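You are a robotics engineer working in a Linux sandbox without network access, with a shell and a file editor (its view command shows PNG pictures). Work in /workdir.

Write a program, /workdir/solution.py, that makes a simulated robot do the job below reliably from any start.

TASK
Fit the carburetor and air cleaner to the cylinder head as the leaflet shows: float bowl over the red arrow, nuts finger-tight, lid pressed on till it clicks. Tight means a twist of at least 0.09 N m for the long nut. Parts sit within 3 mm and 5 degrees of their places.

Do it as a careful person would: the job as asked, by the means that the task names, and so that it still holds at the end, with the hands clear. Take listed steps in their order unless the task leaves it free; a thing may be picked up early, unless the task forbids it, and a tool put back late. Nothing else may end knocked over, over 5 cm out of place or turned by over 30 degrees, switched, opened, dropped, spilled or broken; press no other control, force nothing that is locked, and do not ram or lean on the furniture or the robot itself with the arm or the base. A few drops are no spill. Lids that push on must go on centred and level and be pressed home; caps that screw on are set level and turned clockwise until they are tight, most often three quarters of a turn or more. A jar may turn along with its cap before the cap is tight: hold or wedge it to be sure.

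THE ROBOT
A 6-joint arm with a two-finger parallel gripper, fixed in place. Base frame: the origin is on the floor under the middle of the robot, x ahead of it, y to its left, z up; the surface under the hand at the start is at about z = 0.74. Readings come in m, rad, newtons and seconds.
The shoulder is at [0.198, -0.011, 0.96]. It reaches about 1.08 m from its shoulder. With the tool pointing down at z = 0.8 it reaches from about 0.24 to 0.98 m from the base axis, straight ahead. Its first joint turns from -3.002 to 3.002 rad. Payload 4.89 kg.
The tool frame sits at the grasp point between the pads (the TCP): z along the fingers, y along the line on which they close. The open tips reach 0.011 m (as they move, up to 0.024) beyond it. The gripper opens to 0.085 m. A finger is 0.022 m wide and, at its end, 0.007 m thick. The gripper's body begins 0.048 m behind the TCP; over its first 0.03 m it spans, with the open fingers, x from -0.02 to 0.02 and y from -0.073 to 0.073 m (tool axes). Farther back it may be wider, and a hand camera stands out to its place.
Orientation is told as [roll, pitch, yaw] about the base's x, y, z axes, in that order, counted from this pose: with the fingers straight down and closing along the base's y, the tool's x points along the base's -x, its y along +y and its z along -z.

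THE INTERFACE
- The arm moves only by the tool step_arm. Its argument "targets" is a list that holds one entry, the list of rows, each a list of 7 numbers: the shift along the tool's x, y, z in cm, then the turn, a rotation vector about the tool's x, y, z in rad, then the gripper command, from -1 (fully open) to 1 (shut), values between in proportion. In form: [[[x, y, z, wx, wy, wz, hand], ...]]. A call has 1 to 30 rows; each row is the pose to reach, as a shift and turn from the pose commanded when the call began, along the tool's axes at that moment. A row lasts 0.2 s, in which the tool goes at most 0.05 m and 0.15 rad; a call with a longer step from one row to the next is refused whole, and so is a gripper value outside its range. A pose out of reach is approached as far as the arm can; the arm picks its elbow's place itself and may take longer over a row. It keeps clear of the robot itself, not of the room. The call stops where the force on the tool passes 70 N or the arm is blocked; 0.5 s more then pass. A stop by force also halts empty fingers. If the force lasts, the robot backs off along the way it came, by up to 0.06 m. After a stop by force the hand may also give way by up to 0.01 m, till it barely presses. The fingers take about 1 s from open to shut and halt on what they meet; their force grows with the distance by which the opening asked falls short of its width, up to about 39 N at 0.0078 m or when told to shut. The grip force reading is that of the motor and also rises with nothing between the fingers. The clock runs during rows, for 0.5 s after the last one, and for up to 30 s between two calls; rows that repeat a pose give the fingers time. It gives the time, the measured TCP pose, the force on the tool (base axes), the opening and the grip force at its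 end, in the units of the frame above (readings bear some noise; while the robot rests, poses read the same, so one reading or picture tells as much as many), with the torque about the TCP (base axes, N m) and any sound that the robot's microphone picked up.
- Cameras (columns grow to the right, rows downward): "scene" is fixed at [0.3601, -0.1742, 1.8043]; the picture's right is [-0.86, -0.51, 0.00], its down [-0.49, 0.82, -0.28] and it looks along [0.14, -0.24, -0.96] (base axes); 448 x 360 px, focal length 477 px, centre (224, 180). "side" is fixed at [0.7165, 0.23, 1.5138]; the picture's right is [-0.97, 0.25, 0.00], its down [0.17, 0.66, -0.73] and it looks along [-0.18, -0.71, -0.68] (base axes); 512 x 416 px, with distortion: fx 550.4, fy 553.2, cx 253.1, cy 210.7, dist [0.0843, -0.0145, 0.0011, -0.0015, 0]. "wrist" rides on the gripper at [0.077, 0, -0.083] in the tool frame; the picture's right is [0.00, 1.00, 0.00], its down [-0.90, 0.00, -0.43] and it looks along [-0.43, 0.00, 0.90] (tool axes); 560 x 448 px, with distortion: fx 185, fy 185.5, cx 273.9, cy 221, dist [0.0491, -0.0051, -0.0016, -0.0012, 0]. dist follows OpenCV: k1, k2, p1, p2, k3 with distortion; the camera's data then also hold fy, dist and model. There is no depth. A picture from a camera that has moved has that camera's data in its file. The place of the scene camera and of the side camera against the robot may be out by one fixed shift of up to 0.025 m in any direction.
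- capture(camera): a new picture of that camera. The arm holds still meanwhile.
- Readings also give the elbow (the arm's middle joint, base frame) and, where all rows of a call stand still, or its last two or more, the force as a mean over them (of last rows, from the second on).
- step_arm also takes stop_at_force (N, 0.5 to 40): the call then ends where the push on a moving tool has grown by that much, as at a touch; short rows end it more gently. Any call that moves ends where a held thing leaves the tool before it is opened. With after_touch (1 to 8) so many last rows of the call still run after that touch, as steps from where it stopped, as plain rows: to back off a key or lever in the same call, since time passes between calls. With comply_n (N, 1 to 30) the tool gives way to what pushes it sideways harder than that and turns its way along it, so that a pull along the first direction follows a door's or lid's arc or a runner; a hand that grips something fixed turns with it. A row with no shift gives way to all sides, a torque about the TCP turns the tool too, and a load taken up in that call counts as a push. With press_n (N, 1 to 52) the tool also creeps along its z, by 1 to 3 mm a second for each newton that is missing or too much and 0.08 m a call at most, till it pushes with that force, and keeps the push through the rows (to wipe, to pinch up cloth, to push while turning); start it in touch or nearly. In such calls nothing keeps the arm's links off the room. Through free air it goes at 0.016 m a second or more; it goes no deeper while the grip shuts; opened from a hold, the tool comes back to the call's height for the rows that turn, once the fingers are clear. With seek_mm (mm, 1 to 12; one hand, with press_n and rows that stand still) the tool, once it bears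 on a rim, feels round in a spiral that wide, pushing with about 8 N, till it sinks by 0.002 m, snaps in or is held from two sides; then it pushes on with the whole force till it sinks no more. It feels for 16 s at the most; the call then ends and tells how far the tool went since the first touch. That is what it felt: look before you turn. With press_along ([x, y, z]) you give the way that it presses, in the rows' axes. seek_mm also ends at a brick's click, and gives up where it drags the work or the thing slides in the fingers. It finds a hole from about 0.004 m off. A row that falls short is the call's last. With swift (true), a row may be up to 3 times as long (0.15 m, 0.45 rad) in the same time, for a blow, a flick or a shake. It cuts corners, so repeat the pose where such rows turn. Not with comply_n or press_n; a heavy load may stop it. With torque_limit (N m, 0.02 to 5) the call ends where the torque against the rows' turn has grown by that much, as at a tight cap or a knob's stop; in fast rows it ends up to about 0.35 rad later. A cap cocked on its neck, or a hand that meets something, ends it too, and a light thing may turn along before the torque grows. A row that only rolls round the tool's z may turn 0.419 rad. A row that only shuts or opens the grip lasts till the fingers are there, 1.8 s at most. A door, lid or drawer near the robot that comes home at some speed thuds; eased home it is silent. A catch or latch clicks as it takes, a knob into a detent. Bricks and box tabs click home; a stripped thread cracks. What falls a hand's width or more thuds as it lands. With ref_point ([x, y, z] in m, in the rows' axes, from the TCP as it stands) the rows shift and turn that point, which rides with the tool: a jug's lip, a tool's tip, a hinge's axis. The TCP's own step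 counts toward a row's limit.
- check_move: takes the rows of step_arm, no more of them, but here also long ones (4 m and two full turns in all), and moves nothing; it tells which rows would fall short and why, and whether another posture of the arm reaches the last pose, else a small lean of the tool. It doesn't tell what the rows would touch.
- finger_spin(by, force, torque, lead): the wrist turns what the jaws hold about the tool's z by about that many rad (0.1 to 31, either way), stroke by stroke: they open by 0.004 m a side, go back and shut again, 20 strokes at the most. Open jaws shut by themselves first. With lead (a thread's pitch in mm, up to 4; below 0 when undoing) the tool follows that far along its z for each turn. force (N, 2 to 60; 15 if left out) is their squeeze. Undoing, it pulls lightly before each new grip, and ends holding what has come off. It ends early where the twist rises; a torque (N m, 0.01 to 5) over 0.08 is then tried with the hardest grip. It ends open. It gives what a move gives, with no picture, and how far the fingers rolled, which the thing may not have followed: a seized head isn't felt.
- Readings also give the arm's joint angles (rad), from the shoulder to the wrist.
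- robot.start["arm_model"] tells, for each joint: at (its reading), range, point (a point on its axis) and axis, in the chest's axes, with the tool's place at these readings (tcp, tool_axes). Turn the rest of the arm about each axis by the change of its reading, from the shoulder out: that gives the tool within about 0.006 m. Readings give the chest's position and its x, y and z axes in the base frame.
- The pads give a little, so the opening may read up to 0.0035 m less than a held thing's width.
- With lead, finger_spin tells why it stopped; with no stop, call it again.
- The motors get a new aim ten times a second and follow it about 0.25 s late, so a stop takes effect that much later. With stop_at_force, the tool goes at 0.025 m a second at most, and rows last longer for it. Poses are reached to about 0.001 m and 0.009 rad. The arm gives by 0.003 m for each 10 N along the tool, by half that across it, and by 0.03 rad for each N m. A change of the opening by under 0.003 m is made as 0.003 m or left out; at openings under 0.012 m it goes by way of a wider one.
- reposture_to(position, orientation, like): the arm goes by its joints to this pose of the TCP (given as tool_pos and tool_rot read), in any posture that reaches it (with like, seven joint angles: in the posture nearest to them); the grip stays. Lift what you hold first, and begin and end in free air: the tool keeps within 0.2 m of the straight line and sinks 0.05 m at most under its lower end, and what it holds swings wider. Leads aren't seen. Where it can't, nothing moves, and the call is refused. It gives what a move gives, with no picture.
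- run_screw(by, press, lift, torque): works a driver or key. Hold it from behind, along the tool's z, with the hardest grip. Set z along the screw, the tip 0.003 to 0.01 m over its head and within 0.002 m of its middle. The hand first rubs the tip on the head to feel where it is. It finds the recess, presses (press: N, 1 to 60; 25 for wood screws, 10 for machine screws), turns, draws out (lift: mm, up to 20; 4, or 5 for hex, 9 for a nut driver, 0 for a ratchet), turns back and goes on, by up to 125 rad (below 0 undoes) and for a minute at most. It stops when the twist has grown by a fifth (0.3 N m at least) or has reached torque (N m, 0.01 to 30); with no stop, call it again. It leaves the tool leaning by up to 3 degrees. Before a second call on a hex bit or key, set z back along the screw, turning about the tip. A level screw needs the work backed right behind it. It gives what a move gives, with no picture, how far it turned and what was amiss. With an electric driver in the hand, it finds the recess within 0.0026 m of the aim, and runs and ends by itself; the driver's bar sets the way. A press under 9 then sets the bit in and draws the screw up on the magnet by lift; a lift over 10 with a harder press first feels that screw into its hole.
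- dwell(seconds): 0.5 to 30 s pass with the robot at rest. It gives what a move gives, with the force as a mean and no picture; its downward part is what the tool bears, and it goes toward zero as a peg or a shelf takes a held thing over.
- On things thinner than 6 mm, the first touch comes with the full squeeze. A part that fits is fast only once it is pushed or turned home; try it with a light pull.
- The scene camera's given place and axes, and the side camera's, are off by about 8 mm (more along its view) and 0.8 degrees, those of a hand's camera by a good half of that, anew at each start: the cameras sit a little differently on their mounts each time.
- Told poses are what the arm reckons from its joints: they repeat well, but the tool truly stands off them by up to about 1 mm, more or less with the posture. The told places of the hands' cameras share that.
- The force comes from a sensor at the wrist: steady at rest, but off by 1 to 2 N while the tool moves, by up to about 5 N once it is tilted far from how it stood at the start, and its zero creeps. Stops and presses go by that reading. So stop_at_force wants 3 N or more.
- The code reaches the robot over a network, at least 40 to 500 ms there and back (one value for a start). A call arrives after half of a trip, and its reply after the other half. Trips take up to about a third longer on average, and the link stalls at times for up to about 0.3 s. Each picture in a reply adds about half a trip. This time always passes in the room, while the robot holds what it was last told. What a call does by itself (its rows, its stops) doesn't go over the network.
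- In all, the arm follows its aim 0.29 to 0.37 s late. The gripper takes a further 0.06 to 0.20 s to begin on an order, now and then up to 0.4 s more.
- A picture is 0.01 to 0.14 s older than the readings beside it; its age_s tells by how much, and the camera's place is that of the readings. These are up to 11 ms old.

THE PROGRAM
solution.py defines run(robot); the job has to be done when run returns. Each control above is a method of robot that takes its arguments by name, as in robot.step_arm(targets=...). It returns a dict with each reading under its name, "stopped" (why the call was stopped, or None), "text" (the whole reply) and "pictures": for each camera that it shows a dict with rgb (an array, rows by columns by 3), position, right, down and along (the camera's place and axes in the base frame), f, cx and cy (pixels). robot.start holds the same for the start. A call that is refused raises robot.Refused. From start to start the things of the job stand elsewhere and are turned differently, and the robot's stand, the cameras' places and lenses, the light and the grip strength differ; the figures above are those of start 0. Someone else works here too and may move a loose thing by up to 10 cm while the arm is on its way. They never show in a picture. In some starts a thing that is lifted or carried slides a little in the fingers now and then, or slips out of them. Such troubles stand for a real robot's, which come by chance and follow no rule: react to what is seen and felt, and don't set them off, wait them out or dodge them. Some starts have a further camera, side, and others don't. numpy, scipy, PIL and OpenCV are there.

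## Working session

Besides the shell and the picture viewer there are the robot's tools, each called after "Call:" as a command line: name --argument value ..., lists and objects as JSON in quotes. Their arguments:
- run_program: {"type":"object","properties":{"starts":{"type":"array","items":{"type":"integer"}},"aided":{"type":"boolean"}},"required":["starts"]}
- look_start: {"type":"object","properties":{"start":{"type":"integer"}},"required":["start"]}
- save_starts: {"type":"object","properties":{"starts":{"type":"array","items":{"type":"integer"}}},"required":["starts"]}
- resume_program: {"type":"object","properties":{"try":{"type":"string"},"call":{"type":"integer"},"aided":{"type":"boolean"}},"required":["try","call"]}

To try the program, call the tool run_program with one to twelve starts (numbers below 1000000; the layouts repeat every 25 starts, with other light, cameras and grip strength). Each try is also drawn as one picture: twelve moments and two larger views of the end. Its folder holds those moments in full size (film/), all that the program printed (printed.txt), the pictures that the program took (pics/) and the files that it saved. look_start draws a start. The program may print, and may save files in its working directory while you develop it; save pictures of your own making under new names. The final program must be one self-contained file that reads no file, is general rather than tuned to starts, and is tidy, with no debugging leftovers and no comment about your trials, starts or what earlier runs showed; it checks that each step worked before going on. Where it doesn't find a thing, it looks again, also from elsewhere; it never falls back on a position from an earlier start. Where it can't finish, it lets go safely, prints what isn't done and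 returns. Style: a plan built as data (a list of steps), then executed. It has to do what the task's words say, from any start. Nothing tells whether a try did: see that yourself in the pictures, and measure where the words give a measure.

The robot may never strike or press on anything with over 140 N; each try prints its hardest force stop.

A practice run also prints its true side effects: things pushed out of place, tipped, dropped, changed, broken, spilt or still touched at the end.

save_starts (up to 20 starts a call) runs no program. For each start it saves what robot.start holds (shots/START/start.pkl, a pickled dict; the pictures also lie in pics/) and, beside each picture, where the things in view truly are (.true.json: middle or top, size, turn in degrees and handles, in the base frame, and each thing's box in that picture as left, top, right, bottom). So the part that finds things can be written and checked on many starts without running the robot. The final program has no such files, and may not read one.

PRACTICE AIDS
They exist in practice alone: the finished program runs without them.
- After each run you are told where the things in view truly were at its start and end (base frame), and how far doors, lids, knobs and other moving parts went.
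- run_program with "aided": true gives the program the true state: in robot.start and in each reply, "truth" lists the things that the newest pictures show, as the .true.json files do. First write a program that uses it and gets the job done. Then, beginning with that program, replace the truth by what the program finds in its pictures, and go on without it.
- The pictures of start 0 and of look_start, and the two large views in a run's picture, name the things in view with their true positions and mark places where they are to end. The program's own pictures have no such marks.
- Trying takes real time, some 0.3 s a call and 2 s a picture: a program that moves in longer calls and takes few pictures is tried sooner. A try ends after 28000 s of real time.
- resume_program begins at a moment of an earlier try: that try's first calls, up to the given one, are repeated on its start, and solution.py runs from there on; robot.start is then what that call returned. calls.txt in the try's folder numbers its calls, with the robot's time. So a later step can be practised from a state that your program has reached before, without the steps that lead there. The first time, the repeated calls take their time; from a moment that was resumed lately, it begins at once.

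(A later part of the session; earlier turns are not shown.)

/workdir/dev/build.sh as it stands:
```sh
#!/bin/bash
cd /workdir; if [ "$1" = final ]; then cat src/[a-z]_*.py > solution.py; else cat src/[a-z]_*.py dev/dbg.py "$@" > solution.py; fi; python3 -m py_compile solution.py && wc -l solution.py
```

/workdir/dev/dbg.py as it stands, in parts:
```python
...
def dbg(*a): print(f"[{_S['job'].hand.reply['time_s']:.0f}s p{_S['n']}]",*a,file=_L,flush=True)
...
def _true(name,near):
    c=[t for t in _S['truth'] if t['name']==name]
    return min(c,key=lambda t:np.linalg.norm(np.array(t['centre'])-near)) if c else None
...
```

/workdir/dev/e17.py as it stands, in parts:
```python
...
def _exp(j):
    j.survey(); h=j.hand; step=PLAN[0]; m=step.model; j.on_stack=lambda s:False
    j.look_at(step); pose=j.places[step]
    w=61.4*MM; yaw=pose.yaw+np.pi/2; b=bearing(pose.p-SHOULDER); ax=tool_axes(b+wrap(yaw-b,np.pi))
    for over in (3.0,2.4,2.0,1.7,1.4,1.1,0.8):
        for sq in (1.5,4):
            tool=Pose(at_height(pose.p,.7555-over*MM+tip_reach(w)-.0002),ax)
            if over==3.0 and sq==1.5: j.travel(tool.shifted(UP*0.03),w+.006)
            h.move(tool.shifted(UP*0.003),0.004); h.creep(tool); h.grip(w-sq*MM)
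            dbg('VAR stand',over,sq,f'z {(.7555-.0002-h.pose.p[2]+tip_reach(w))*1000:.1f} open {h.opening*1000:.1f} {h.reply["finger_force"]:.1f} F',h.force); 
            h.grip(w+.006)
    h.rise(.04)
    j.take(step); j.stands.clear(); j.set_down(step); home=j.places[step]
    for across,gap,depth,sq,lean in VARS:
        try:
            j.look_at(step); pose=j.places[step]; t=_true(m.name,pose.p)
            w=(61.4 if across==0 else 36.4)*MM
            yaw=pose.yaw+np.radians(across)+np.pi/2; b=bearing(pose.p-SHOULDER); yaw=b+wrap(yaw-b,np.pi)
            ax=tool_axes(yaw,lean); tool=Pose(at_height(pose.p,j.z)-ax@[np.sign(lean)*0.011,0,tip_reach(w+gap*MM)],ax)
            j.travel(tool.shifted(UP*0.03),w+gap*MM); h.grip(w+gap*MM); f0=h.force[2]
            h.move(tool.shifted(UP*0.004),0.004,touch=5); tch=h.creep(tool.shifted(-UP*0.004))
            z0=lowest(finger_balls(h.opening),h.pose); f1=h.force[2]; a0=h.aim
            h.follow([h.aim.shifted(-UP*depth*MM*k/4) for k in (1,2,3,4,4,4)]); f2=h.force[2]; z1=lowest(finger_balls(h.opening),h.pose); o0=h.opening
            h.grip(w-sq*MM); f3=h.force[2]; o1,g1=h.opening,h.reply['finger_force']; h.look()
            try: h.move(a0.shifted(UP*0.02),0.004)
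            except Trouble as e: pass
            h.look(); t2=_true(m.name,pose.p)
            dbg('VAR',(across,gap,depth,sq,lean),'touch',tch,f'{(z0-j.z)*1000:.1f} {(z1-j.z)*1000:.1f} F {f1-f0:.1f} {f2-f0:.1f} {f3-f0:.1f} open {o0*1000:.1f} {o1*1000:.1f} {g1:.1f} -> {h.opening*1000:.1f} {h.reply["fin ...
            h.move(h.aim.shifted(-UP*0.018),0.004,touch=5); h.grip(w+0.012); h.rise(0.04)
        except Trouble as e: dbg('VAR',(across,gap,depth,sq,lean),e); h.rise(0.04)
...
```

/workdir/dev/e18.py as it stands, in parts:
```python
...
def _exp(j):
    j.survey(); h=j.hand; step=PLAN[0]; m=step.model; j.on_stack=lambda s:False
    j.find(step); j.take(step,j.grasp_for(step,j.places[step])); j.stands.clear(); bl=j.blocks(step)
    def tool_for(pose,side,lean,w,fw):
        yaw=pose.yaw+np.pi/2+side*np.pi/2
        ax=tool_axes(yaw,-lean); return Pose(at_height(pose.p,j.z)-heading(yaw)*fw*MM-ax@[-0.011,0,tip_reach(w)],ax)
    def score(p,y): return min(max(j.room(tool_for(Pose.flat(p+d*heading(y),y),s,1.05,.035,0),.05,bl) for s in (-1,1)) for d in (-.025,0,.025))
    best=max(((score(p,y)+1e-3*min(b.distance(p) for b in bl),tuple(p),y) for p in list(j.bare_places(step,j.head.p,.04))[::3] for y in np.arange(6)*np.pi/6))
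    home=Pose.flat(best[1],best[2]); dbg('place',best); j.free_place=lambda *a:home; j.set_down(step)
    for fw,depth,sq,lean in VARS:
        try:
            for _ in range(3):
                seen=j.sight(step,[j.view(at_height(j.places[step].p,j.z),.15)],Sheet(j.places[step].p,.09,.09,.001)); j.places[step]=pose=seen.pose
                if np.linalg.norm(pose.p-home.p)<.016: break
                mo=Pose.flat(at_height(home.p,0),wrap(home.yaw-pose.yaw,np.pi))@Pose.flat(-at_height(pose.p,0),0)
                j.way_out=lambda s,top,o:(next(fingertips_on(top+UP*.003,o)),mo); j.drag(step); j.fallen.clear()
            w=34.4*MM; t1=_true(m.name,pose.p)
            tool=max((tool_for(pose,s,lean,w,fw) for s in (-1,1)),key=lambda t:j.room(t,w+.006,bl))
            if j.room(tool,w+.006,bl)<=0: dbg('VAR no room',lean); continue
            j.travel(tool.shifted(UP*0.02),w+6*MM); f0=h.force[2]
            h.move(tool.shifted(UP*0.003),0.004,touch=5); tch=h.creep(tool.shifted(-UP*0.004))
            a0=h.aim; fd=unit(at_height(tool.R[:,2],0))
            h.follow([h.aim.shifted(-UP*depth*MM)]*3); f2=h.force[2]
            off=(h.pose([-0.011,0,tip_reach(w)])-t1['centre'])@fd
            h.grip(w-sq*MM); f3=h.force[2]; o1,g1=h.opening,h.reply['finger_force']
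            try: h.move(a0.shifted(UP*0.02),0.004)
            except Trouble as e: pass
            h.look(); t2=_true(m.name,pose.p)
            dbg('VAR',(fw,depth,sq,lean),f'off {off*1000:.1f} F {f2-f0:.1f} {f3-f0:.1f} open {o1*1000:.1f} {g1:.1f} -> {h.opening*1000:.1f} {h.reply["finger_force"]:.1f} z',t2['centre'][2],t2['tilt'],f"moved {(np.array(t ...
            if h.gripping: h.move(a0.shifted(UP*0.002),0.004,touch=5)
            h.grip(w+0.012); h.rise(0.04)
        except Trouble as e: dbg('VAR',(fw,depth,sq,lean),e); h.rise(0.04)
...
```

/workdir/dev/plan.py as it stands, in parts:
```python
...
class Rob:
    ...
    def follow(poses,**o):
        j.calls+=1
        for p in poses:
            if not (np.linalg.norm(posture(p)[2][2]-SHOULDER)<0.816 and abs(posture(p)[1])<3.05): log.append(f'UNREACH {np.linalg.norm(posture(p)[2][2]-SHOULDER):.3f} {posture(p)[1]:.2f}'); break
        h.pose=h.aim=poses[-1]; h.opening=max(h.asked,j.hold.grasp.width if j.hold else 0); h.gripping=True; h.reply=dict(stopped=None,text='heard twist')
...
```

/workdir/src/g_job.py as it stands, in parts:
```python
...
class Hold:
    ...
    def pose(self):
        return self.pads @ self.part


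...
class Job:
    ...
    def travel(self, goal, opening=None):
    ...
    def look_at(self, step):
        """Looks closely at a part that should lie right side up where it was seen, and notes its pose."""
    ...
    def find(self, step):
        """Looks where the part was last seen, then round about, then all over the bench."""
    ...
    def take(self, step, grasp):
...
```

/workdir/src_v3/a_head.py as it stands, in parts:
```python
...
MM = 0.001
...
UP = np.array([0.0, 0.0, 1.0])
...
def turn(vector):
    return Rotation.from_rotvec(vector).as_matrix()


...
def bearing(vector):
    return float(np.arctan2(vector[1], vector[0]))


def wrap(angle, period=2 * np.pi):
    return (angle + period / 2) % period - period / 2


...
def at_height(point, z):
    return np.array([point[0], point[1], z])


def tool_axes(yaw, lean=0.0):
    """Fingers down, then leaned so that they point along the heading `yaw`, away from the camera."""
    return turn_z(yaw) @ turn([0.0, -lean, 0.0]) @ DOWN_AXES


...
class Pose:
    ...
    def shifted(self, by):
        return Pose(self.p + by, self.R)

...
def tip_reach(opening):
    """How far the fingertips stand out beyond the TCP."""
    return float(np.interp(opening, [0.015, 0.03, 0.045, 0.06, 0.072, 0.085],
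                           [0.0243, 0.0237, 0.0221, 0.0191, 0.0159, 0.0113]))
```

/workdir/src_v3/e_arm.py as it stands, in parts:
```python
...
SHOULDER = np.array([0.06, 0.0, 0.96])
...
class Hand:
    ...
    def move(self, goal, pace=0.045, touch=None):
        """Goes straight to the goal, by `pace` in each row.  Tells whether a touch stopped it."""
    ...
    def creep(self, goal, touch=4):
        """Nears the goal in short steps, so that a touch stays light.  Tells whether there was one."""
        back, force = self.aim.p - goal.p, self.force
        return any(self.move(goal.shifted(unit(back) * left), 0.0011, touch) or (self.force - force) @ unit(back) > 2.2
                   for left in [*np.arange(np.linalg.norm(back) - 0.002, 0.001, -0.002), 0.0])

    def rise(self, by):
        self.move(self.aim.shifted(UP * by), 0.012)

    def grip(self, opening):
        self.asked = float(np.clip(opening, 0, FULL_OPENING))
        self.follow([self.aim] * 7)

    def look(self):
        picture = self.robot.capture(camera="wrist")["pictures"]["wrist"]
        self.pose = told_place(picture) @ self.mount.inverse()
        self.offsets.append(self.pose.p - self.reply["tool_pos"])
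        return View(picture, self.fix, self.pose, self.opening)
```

Call:
run_program --starts '[14]' --aided true

```text
start 14: the program ran to its end; ended at 664 s after 334 calls; force stops 0; side effects: none; picture: runs/047_start14/film.png
truly, at the start (base frame, m): port gasket middle [0.771, 0.48, 0.755], turned -114.0 degrees; insulator block middle [0.587, 0.471, 0.747], turned -44.0 degrees; carburetor gasket middle [0.83, 0.453, 0.755], turned -114.0 degrees; carburetor middle [0.844, 0.238, 0.766], turned -50.0 degrees; spacer plate middle [0.889, 0.426, 0.756], turned -114.0 degrees; air cleaner base middle [0.595, 0.19, 0.746], turned -82.0 degrees; pleated filter middle [0.84, -0.158, 0.754], turned 172.0 degrees; foam pad middle [0.799, 0.065, 0.744], turned 156.0 degrees; long nut middle [0.784, -0.037, 0.747], turned -106.0 degrees; long nut middle [0.654, 0.069, 0.747], turned -157.0 degrees; air cleaner lid middle [0.593, -0.087, 0.761], turned -175.0 degrees
truly, at the end (base frame, m): port gasket middle [0.568, 0.328, 0.741], turned -49.0 degrees; insulator block middle [0.587, 0.471, 0.747], turned -44.0 degrees; carburetor gasket middle [0.83, 0.453, 0.755], turned -114.0 degrees; carburetor middle [0.844, 0.238, 0.766], turned -50.0 degrees; spacer plate middle [0.889, 0.426, 0.756], turned -114.0 degrees; air cleaner base middle [0.595, 0.19, 0.746], turned -82.0 degrees; pleated filter middle [0.84, -0.158, 0.754], turned 172.0 degrees; foam pad middle [0.799, 0.065, 0.744], turned 156.0 degrees; long nut middle [0.784, -0.037, 0.747], turned -106.0 degrees; long nut middle [0.654, 0.069, 0.747], turned -157.0 degrees; air cleaner lid middle [0.593, -0.087, 0.761], turned -175.0 degrees; gasket stand middle [0.829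, 0.453, 0.747], turned -114.0 degrees
```

```bash
cd /workdir && grep "VAR\|CRASH\|Error\|place" runs/047_start14/dbg.txt | cut -c1-150
```

```text
[95s p17] place (0.009463273757363902, (0.5616975506665223, 0.3314929337812941, 0.7401145170664598), 2.6179938779914944)
[137s p19] VAR (0, 1, 4, 1.05) off 0.1 F 3.4 5.2 open 30.4 0.2 -> 30.4 0.0 z 0.741 0 moved 19 yaw -5
[189s p22] VAR (1.5, 1, 4, 1.05) off 1.5 F 2.7 3.7 open 30.7 0.4 -> 30.7 0.0 z 0.741 0 moved 19 yaw -4
[241s p25] VAR (3, 1, 4, 1.05) off 3.0 F 5.5 6.5 open 30.7 1.8 -> 30.0 0.0 z 0.741 0 moved -13 yaw 10
[279s p27] VAR (4.5, 1, 4, 1.05) off 5.1 F 5.6 6.2 open 33.6 20.3 -> 30.7 0.2 z 0.741 0 moved -4 yaw 8
[318s p29] VAR (6, 1, 4, 1.05) off 6.8 F -0.8 -0.7 open 30.7 0.0 -> 30.7 0.1 z 0.741 0 moved 0 yaw 0
[358s p31] VAR (-2, 1, 4, 1.05) off -1.1 F -0.4 -0.3 open 30.7 0.0 -> 30.7 0.1 z 0.741 0 moved 0 yaw 0
[397s p33] VAR (0, 1, 4, 0.9) off 0.3 F 2.3 5.0 open 31.2 0.0 -> 31.2 0.0 z 0.741 0 moved 25 yaw -39
[448s p36] VAR (1.5, 1, 4, 0.9) off 1.8 F 2.6 5.5 open 30.0 0.0 -> 30.0 0.0 z 0.741 0 moved 28 yaw -14
[500s p39] VAR (3, 1, 4, 0.9) off 2.6 F 2.6 5.1 open 30.4 0.1 -> 30.4 0.1 z 0.741 0 moved -16 yaw 18
[538s p41] VAR (4.5, 1, 4, 0.9) off 4.5 F 2.9 4.4 open 30.4 0.7 -> 30.0 0.1 z 0.741 0 moved -14 yaw 20
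[597s p44] VAR (6, 1, 4, 0.9) off 6.5 F 2.8 4.1 open 30.7 0.3 -> 30.4 0.1 z 0.741 0 moved -13 yaw 23
[659s p47] VAR (-2, 1, 4, 0.9) off -1.5 F 5.6 5.3 open 30.4 0.4 -> 30.4 0.1 z 0.741 0 moved 11 yaw -25
```

```bash
cd /workdir && python3 - <<'E'
s=open('dev/e18.py').read()
s=s.replace("    j.find(step); j.take(",'''    j.look_at(step); pose=j.places[step]
    w=61.1*MM; yaw=pose.yaw+np.pi/2; b=bearing(pose.p-SHOULDER); ax=tool_axes(b+wrap(yaw-b,np.pi))
    for n,sq in enumerate((2,3,4,5,6,7,9)):
        tool=Pose(at_height(pose.p,j.z+.014+tip_reach(w-sq*MM)-.0002),ax)
        if n==0: j.travel(tool.shifted(UP*0.03),w+.004)
        h.move(tool.shifted(UP*0.002),0.004); h.creep(tool); h.grip(w-sq*MM); h.look(); t=_true(m.name,pose.p)
        dbg('VAR stand',sq,f'over {(j.z+.0155-h.pose.p[2]+tip_reach(h.opening))*1000:.1f} open {h.opening*1000:.1f} {h.reply["finger_force"]:.1f} F',h.force,t['centre'],t['tilt']); 
        h.grip(w+.004)
    h.rise(.04)
    j.find(step); j.take(''')
s=s.replace("[-0.011,0,tip_reach(w)],ax)","[-0.011*bool(lean),0,tip_reach(w)],ax)")
s=s[:s.index('VARS=[')]+"VARS=[(0,d,sq,0) for d,sq in ((0,3),(0,4),(0,5),(0,6.5),(0,8),(-.7,5),(1,5))]\n"
open('dev/e20.py','w').write(s)
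E
dev/build.sh dev/e20.py
```

```text
1957 solution.py
```

Call:
run_program --starts '[14]' --aided true

```text
start 14: the program ran to its end; ended at 404 s after 209 calls; force stops 1, the hardest at 70 N; side effects: none; picture: runs/048_start14/film.png
truly, at the start (base frame, m): port gasket middle [0.771, 0.48, 0.755], turned -114.0 degrees; insulator block middle [0.587, 0.471, 0.747], turned -44.0 degrees; carburetor gasket middle [0.83, 0.453, 0.755], turned -114.0 degrees; carburetor middle [0.844, 0.238, 0.766], turned -50.0 degrees; spacer plate middle [0.889, 0.426, 0.756], turned -114.0 degrees; air cleaner base middle [0.595, 0.19, 0.746], turned -82.0 degrees; pleated filter middle [0.84, -0.158, 0.754], turned 172.0 degrees; foam pad middle [0.799, 0.065, 0.744], turned 156.0 degrees; long nut middle [0.784, -0.037, 0.747], turned -106.0 degrees; long nut middle [0.654, 0.069, 0.747], turned -157.0 degrees; air cleaner lid middle [0.593, -0.087, 0.761], turned -175.0 degrees
truly, at the end (base frame, m): port gasket middle [0.561, 0.33, 0.741], turned -30.0 degrees; insulator block middle [0.587, 0.471, 0.747], turned -44.0 degrees; carburetor gasket middle [0.83, 0.453, 0.755], turned -114.0 degrees; carburetor middle [0.844, 0.238, 0.766], turned -50.0 degrees; spacer plate middle [0.889, 0.426, 0.756], turned -114.0 degrees; air cleaner base middle [0.595, 0.19, 0.746], turned -82.0 degrees; pleated filter middle [0.84, -0.158, 0.754], turned 172.0 degrees; foam pad middle [0.799, 0.065, 0.744], turned 156.0 degrees; long nut middle [0.784, -0.037, 0.747], turned -106.0 degrees; long nut middle [0.654, 0.069, 0.747], turned -157.0 degrees; air cleaner lid middle [0.593, -0.087, 0.761], turned -175.0 degrees; gasket stand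 middle [0.829, 0.453, 0.747], turned -114.0 degrees
```

```bash
cd /workdir && grep "VAR\|CRASH\|Error\|place" runs/048_start14/dbg.txt | cut -c1-150
```

```text
[90s p14] VAR stand 2 over 1.4 open 59.2 0.9 F [ 0.2 -0.4  1.6] [0.771, 0.479, 0.755] 0
[98s p15] VAR stand 3 over 1.2 open 58.3 0.6 F [0.1 0.3 0.7] [0.77, 0.479, 0.755] 0
[105s p16] VAR stand 4 over 1.0 open 57.6 0.2 F [0.2 0.2 1. ] [0.77, 0.479, 0.755] 0
[113s p17] VAR stand 5 over 0.9 open 56.4 0.1 F [ 0.2 -0.5  2.5] [0.771, 0.48, 0.755] 0
[120s p18] VAR stand 6 over 1.0 open 55.6 0.6 F [0.8 0.3 2.5] [0.77, 0.478, 0.755] 0
[128s p19] VAR stand 7 over 1.0 open 54.8 0.5 F [0.3 0.  0.7] [0.77, 0.478, 0.755] 0
[135s p20] VAR stand 9 over 1.0 open 52.8 0.4 F [0.2 0.  2.3] [0.772, 0.483, 0.755] 1
[165s p25] place (0.009463355739610938, (0.5616975506665223, 0.3314929337812941, 0.7406744621103252), 2.6179938779914944)
[205s p27] VAR (0, 0, 3, 0) off 0.0 F 0.5 3.9 open 32.9 0.1 -> 32.9 0.2 z 0.741 0 moved 0 yaw 0
[237s p29] VAR (0, 0, 4, 0) off 0.0 F 0.2 5.6 open 30.7 0.7 -> 30.7 0.1 z 0.741 0 moved 0 yaw 0
[269s p31] VAR (0, 0, 5, 0) off 0.0 F 0.6 5.6 open 29.5 0.1 -> 29.5 0.0 z 0.741 0 moved 0 yaw 0
[300s p33] VAR (0, 0, 6.5, 0) off 0.0 F 0.4 -0.6 open 34.3 0.4 -> 28.3 0.1 z 0.741 0 moved 0 yaw 0
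[332s p35] VAR (0, 0, 8, 0) off 0.0 F 0.1 6.1 open 26.4 0.4 -> 26.0 0.2 z 0.741 0 moved 0 yaw 0
[365s p37] VAR (0, -0.7, 5, 0) off 0.0 F 0.2 3.7 open 29.3 0.0 -> 29.3 0.0 z 0.741 0 moved 0 yaw 0
[399s p39] VAR (0, 1, 5, 0) off 0.0 F 2.4 8.4 open 26.0 1.8 -> 29.5 0.1 z 0.741 0 moved 0 yaw 0
```

```bash
cd /workdir && python3 - <<'E'
s=open('dev/e18.py').read()
s=s.replace("f0=h.force[2]\n","f0=h.force[2]; T0=np.array(h.reply['ft_torque']); F0=h.force\n")
s=s.replace("            off=(h.pose",'''            lg=[]
            for it in range(6):
                T=np.array(h.reply['ft_torque'])-T0; F=h.force-F0; tip=h.pose.R@[-0.011,0,tip_reach(h.opening)]
                yc=(T-np.cross(tip,F))@fd/max(F[2],1); lg.append(f'{yc*1000:.0f}/{F[2]:.1f}/{h.pose.R[2,1]*1000:.0f}')
                if abs(yc)<.007: break
                c=h.aim([-0.011,0,tip_reach(h.opening)]); R=turn(fd*np.sign(yc)*.008)
                h.follow([Pose(c+R@(h.aim.p-c)-UP*.0004,R@h.aim.R)]*4)
            dbg('VAR level',*lg)
            off=(h.pose''')
s=s[:s.index('VARS=[')]+"VARS=[(2,2,sq,l) for l in (1.05,.9,1.13) for sq in (4,4,2)]\n"
open('dev/e21.py','w').write(s)
E
dev/build.sh dev/e21.py
```

```text
1956 solution.py
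```

Call:
run_program --starts '[14]' --aided true

```text
start 14: the program ran to its end; ended at 373 s after 192 calls; force stops 0; side effects: none; picture: runs/049_start14/film.png
truly, at the start (base frame, m): port gasket middle [0.771, 0.48, 0.755], turned -114.0 degrees; insulator block middle [0.587, 0.471, 0.747], turned -44.0 degrees; carburetor gasket middle [0.83, 0.453, 0.755], turned -114.0 degrees; carburetor middle [0.844, 0.238, 0.766], turned -50.0 degrees; spacer plate middle [0.889, 0.426, 0.756], turned -114.0 degrees; air cleaner base middle [0.595, 0.19, 0.746], turned -82.0 degrees; pleated filter middle [0.84, -0.158, 0.754], turned 172.0 degrees; foam pad middle [0.799, 0.065, 0.744], turned 156.0 degrees; long nut middle [0.784, -0.037, 0.747], turned -106.0 degrees; long nut middle [0.654, 0.069, 0.747], turned -157.0 degrees; air cleaner lid middle [0.593, -0.087, 0.761], turned -175.0 degrees
truly, at the end (base frame, m): port gasket middle [0.555, 0.339, 0.741], turned -20.0 degrees; insulator block middle [0.587, 0.471, 0.747], turned -44.0 degrees; carburetor gasket middle [0.83, 0.453, 0.755], turned -114.0 degrees; carburetor middle [0.844, 0.238, 0.766], turned -50.0 degrees; spacer plate middle [0.889, 0.426, 0.756], turned -114.0 degrees; air cleaner base middle [0.595, 0.19, 0.746], turned -82.0 degrees; pleated filter middle [0.84, -0.158, 0.754], turned 172.0 degrees; foam pad middle [0.799, 0.065, 0.744], turned 156.0 degrees; long nut middle [0.784, -0.037, 0.747], turned -106.0 degrees; long nut middle [0.654, 0.069, 0.747], turned -157.0 degrees; air cleaner lid middle [0.593, -0.087, 0.761], turned -175.0 degrees; gasket stand middle [0.829, 0.453, 0.747], turned -114.0 degrees
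```

```bash
cd /workdir && d=$(ls -d runs/*_start14 | tail -1); echo $d; grep "VAR\|CRASH\|Error\|place" $d/dbg.txt | cut -c1-150
```

```text
runs/049_start14
[96s p17] place (0.009463254793171243, (0.5616975506665223, 0.3314929337812941, 0.7401450815475151), 2.6179938779914944)
[136s p18] VAR level -11/5.7/-1 20/5.7/1 -5/8.2/-1
[141s p19] VAR (2, 2, 4, 1.05) off 2.2 F 5.7 7.4 open 30.0 0.1 -> 30.0 0.1 z 0.741 0 moved 16 yaw 3
[198s p21] VAR level -17/5.3/-1 16/5.0/7 -15/7.6/-0 17/7.1/2 14/7.3/1 -26/10.2/-2
[204s p22] VAR (2, 2, 4, 1.05) off 2.3 F 5.3 10.2 open 35.2 19.6 -> 30.7 0.1 z 0.741 0 moved -10 yaw 28
[219s p23] VAR no room 1.05
[248s p24] VAR level -12/5.4/-1 24/6.1/6 12/7.4/0 -16/7.7/-2 -14/6.8/-1 23/9.2/2
[254s p25] VAR (2, 2, 4, 0.9) off 2.1 F 5.4 13.4 open 30.0 6.6 -> 31.2 0.1 z 0.741 0 moved -0 yaw 1
[293s p26] VAR level -13/5.2/-1 21/7.7/3 -9/7.3/0 18/9.1/2 -1/9.4/0
[298s p27] VAR (2, 2, 4, 0.9) off 1.7 F 5.2 11.1 open 28.1 2.9 -> 30.4 0.1 z 0.741 0 moved -22 yaw 2
[351s p29] VAR level -8/4.4/0 -4/4.5/0
[355s p30] VAR (2, 2, 2, 0.9) off 2.2 F 4.4 1.4 open 32.9 0.1 -> 32.9 0.1 z 0.741 0 moved -1 yaw 1
[370s p31] VAR no room 1.13
[372s p32] VAR no room 1.13
[372s p33] VAR no room 1.13
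```

```bash
cd /workdir && ls && wc -l src/*.py && cat dev/build.sh && cat dev/dbg.py && cat dev/log.sh
```

```text
__pycache__
dev
pics
runs
shots
solution.py
src
src_v1
src_v2
src_v3
start0
v
  129 src/a_head.py
  149 src/b_view.py
  330 src/c_model.py
  226 src/d_find.py
  144 src/e_arm.py
  148 src/f_plan.py
  677 src/g_job.py
 1803 total
#!/bin/bash
cd /workdir; if [ "$1" = final ]; then cat src/[a-z]_*.py > solution.py; else cat src/[a-z]_*.py dev/dbg.py "$@" > solution.py; fi; python3 -m py_compile solution.py && wc -l solution.py


# ---- dev logging
import pickle,time as _t
np.set_printoptions(precision=3,suppress=True,linewidth=200,legacy='1.25')
_L=open('dbg.txt','w'); _S={'n':0,'job':None,'pics':[],'truth':[],'holds':{}}
def dbg(*a): print(f"[{_S['job'].hand.reply['time_s']:.0f}s p{_S['n']}]",*a,file=_L,flush=True)
def mm(p): return '('+' '.join(f'{x*1000:.1f}' for x in p)+')'
def pp(p): return 'None' if p is None else mm(p.p)+' rv('+' '.join(f'{x:.3f}' for x in turn_of(p.R))+')'
def _wrap(cls,name,after):
    f=getattr(cls,name) if cls else globals()[name]
    def g(*a,**k):
        try: r=f(*a,**k)
        except Trouble as e:
            if not getattr(e,'told',0): dbg('!! TROUBLE',name,e); e.told=1
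            raise
        after(r,*a,**k); return r
    setattr(cls,name,g) if cls else globals().__setitem__(name,g)
class _Rob:
    def __init__(s,r): s.r=r
    def __getattr__(s,k): return getattr(s.r,k)
    def capture(s,**k):
        r=s.r.capture(**k); _S['truth']=r.get('truth') or []; return r
def _init(r,j,robot): _S['job']=j; j.hand.robot=_Rob(robot)
_wrap(Job,'__init__',_init)
def _true(name,near):
    c=[t for t in _S['truth'] if t['name']==name]
    return min(c,key=lambda t:np.linalg.norm(np.array(t['centre'])-near)) if c else None
def _tr(name,near):
    t=_true(name,near); return '' if not t else f"TRUE ({' '.join(f'{x*1000:.0f}' for x in t['centre'])}) y{t['yaw']:.0f} t{t['tilt']}"
def _look(v,h):
    _S['n']+=1; j=_S['job']
    _S['pics'].append((h.pose.p,h.pose.R,h.opening,_S['truth']))
    pickle.dump(dict(pics=_S['pics'],fix=h.fix,z=j.z,bench=j.bench,head=j.head and (j.head.p,j.head.R),holds=_S['holds']),open('dbg.pkl','wb'))
_wrap(Hand,'look',_look)
def _note(r,h,reply):
    if _S['job'] and (reply.get('stopped') or 'heard' in reply['text'] or 'rolled' in reply['text']):
        hd=_S['job'].hold; j=_S['job']
        at=mm((j.head.inverse()@h.pose@hd.pose@(NUT_LYING if hd.step.model is NUT else Pose.flat((0,0,0),0))).p) if hd else mm(h.pose.p)
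        dbg('    reply:',(reply.get('stopped') or '').replace('the force on the tool changed by as much','touch')[:44],reply.get('heard',''),reply.get('fingers rolled',''),at,reply['contact_force'],h.opening)
_wrap(Hand,'note',_note)
_wrap(Hand,'grip',lambda r,h,o:dbg('   grip',round(o,4),'->',h.opening,h.reply['finger_force'],h.reply['contact_force']))
def _keep(name):
    def f(r,*a,**k): _S[name]=r
    _wrap(None,name,f)
_keep('sighting'); _keep('best_fit')
_fit=fit
def fit(*a,**k):
    r=_fit(*a,**k); _S.setdefault('fits',[]).append(r[1]); return r
_wrap(Job,'still_there',lambda r,j,s,*a:dbg('   there' if r else '   NOT THERE',pp(_S['sighting'].pose),f"{_S['sighting'].like:.2f}",'' if r else _tr(s.model.name,j.places[s].p)))
_wrap(Job,'survey',lambda r,j:dbg('SURVEY',j.hand.fix*1000,f'{j.z:.4f}',pp(j.head),f"{_S['sighting'].like:.2f}",len(j.fixed),'missing',[s.model.name for s in PLAN if s not in j.places]))
_wrap(Job,'way_out',lambda r,j,s,*a:dbg('  way out',pp(r[0]),pp(r[1])))
_wrap(Job,'drag',lambda r,j,s:dbg('  dragged',pp(j.places[s]),mm(j.hand.pose.p)))
_wrap(Job,'grasp_for',lambda r,j,s,p:dbg('  NO GRASP') if r is None else dbg('  choose',(r.fits,round(r.cost,2),round(r.width,4),'lean',round(lean_of(j.places[s]@r.tool),2)),*([] if j.places[s].tilt<.08 else ['RESCUE',mm(r.tool.p),'slope',round((j.places[s]@r.tool).R[2,1],2)])))
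_wrap(Job,'free_place',lambda r,j,s,h:dbg('  free place',pp(r)))
_mh=Job.measure_hold
def _measure(j):
    _S['fits']=[]
    try: return _mh(j)
    finally:
        h=j.hold; t=_true(h.step.model.name,j.hand.pose.p); d=h.pads.shifted(-UP*(tip_reach(h.grasp.width)-.004))
        _S['holds'][_S['n']]=(h.step.model.name,h.pose.p,h.pose.R)
        dbg('   hold',mm(d.p[[0,2]]),f"{turn_of(d.R)[1]:.3f} share {_S['fits'][0]:.2f} {max(_S['fits']):.2f} n={len(h.outline.point)}",
            '' if not t else f"TRUE {mm((j.hand.pose@h.pose).inverse()(np.array(t['centre'])))} tilt {t['tilt']}")
Job.measure_hold=_measure
def _rel(j,s): return pp(j.head.inverse()@j.places[s]@(NUT_LYING if s.model is NUT else Pose.flat((0,0,0),0)))
_wrap(Job,'seated',lambda r,j,s,*a:dbg('  SEATED' if r else '  NOT SEATED',s.model.name,_rel(j,s),f"{_S['best_fit'][1]:.2f}",_tr(s.model.name,j.places[s].p)))
_lg=Job.let_go
def _let(j):
    s=j.hold.step; _lg(j); dbg('  let go',_rel(j,s),'base',j.base and mm((j.head.inverse()@j.base).p))
Job.let_go=_let
for _n in ('take','set_on','set_down','find','travel','tighten','press','carry_out','finish','look_round','look_at'): _wrap(Job,_n,lambda *a,**k:None)
_cr=Hand.creep
def _creep(h,goal,*a,**k):
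    _S['forces']=[h.force[2]]; r=_cr(h,goal,*a,**k); f=_S.pop('forces'); j=_S['job']; hd=j.hold
    at=mm((j.head.inverse()@h.pose@hd.pose@(NUT_LYING if hd.step.model is NUT else ORIGIN)).p) if hd else mm(h.pose.p-goal.p)
    dbg('    creep','TOUCH' if r else 'free',at,' '.join(f'{x-f[0]:.1f}' for x in f[1:])); return r
Hand.creep=_creep
_wrap(Hand,'move',lambda r,h,*a,**k:_S.get('forces',[]).append(h.force[2]))
_mv=Hand.move
def _move(h,goal,*a,**k):
    try: return _mv(h,goal,*a,**k)
    except Trouble as e:
        if 'short' in str(e):
            dbg('   short: at',pp(h.pose),'goal',pp(goal),'gap',h.pose.gap_to(goal),'q',h.reply['joint angles'],'post',posture(goal)[:2],np.linalg.norm(posture(goal)[2][2]-SHOULDER))
            st=h.pose.inverse()@goal
            dbg('   ',h.robot.check_move(targets=[[[*map(float,100*st.p),*map(float,turn_of(st.R)),-1.0]]])['text'][:400])
        raise
Hand.move=_move
_sp=Job.sight
_sg=sighting
def sighting(*a):
    s=_sg(*a); _S.setdefault('all',[]).append(s); return s
def eul(p): return '['+' '.join(f'{x:.0f}' for x in np.degrees(Rotation.from_matrix(p.R).as_euler('xyz')))+']'
def _sight(j,step,v,*a,**k):
    _S['all']=[]; t=_t.process_time(); r=_sp(j,step,v,*a,**k); m=step.model
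    o=max((e for e in _S['all'] if not any(e.pose.near(r.pose@q,.2,.5) for q in [ORIGIN,HALF_TURN][:1+m.symmetric])),key=lambda e:e.weight,default=None)
    if j.area is not None or r.like<0.4: dbg('spot',m.name,len(v),'FALLEN'*(step in j.fallen),mm(r.pose.p),eul(r.pose),f'{r.like:.2f} w{r.weight:.1f}',f'/{o.weight:.1f}' if o else '',f'{_t.process_time()-t:.0f}s',_tr(m.name,r.pose.p))
    return r
Job.sight=_sight
_rc=Job.recover
def _recover(j,s,t):
    dbg('  recover',s.model.name,'held' if j.hold else '',mm(j.hand.pose.p)); _rc(j,s,t)
Job.recover=_recover
_run=run
def run(robot):
    import traceback
    try: _run(robot)
    except Exception as e: dbg('CRASH',traceback.format_exc()); print('CRASH',repr(e))
#!/bin/bash
# short digest of a run: dev/log.sh 024_start0
for d in "$@"; do echo "== $d"; grep -v "creep free\|there (\|reply:   [0-9]\|   grip\|^.*spot .* [123]  (.*\] 0\.[5-9]" /workdir/runs/$d/dbg.txt | awk '
/   hold/ { if (match($0,/hold \(([-0-9.]+) ([-0-9.]+)\) ([-0-9.]+) share ([0-9.]+)/,m)) { if (m[1]*m[1]+m[2]*m[2]<0.5 && m[3]*m[3]<0.0004 && m[4]>0.55) next } }
/  SEATED|let go|choose \(True, 0\.[0-9]*, [0-9.]*, .lean., 0\.[0-5]|rose to the torque/ { next }
{ print }' | cut -c1-165; done
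```

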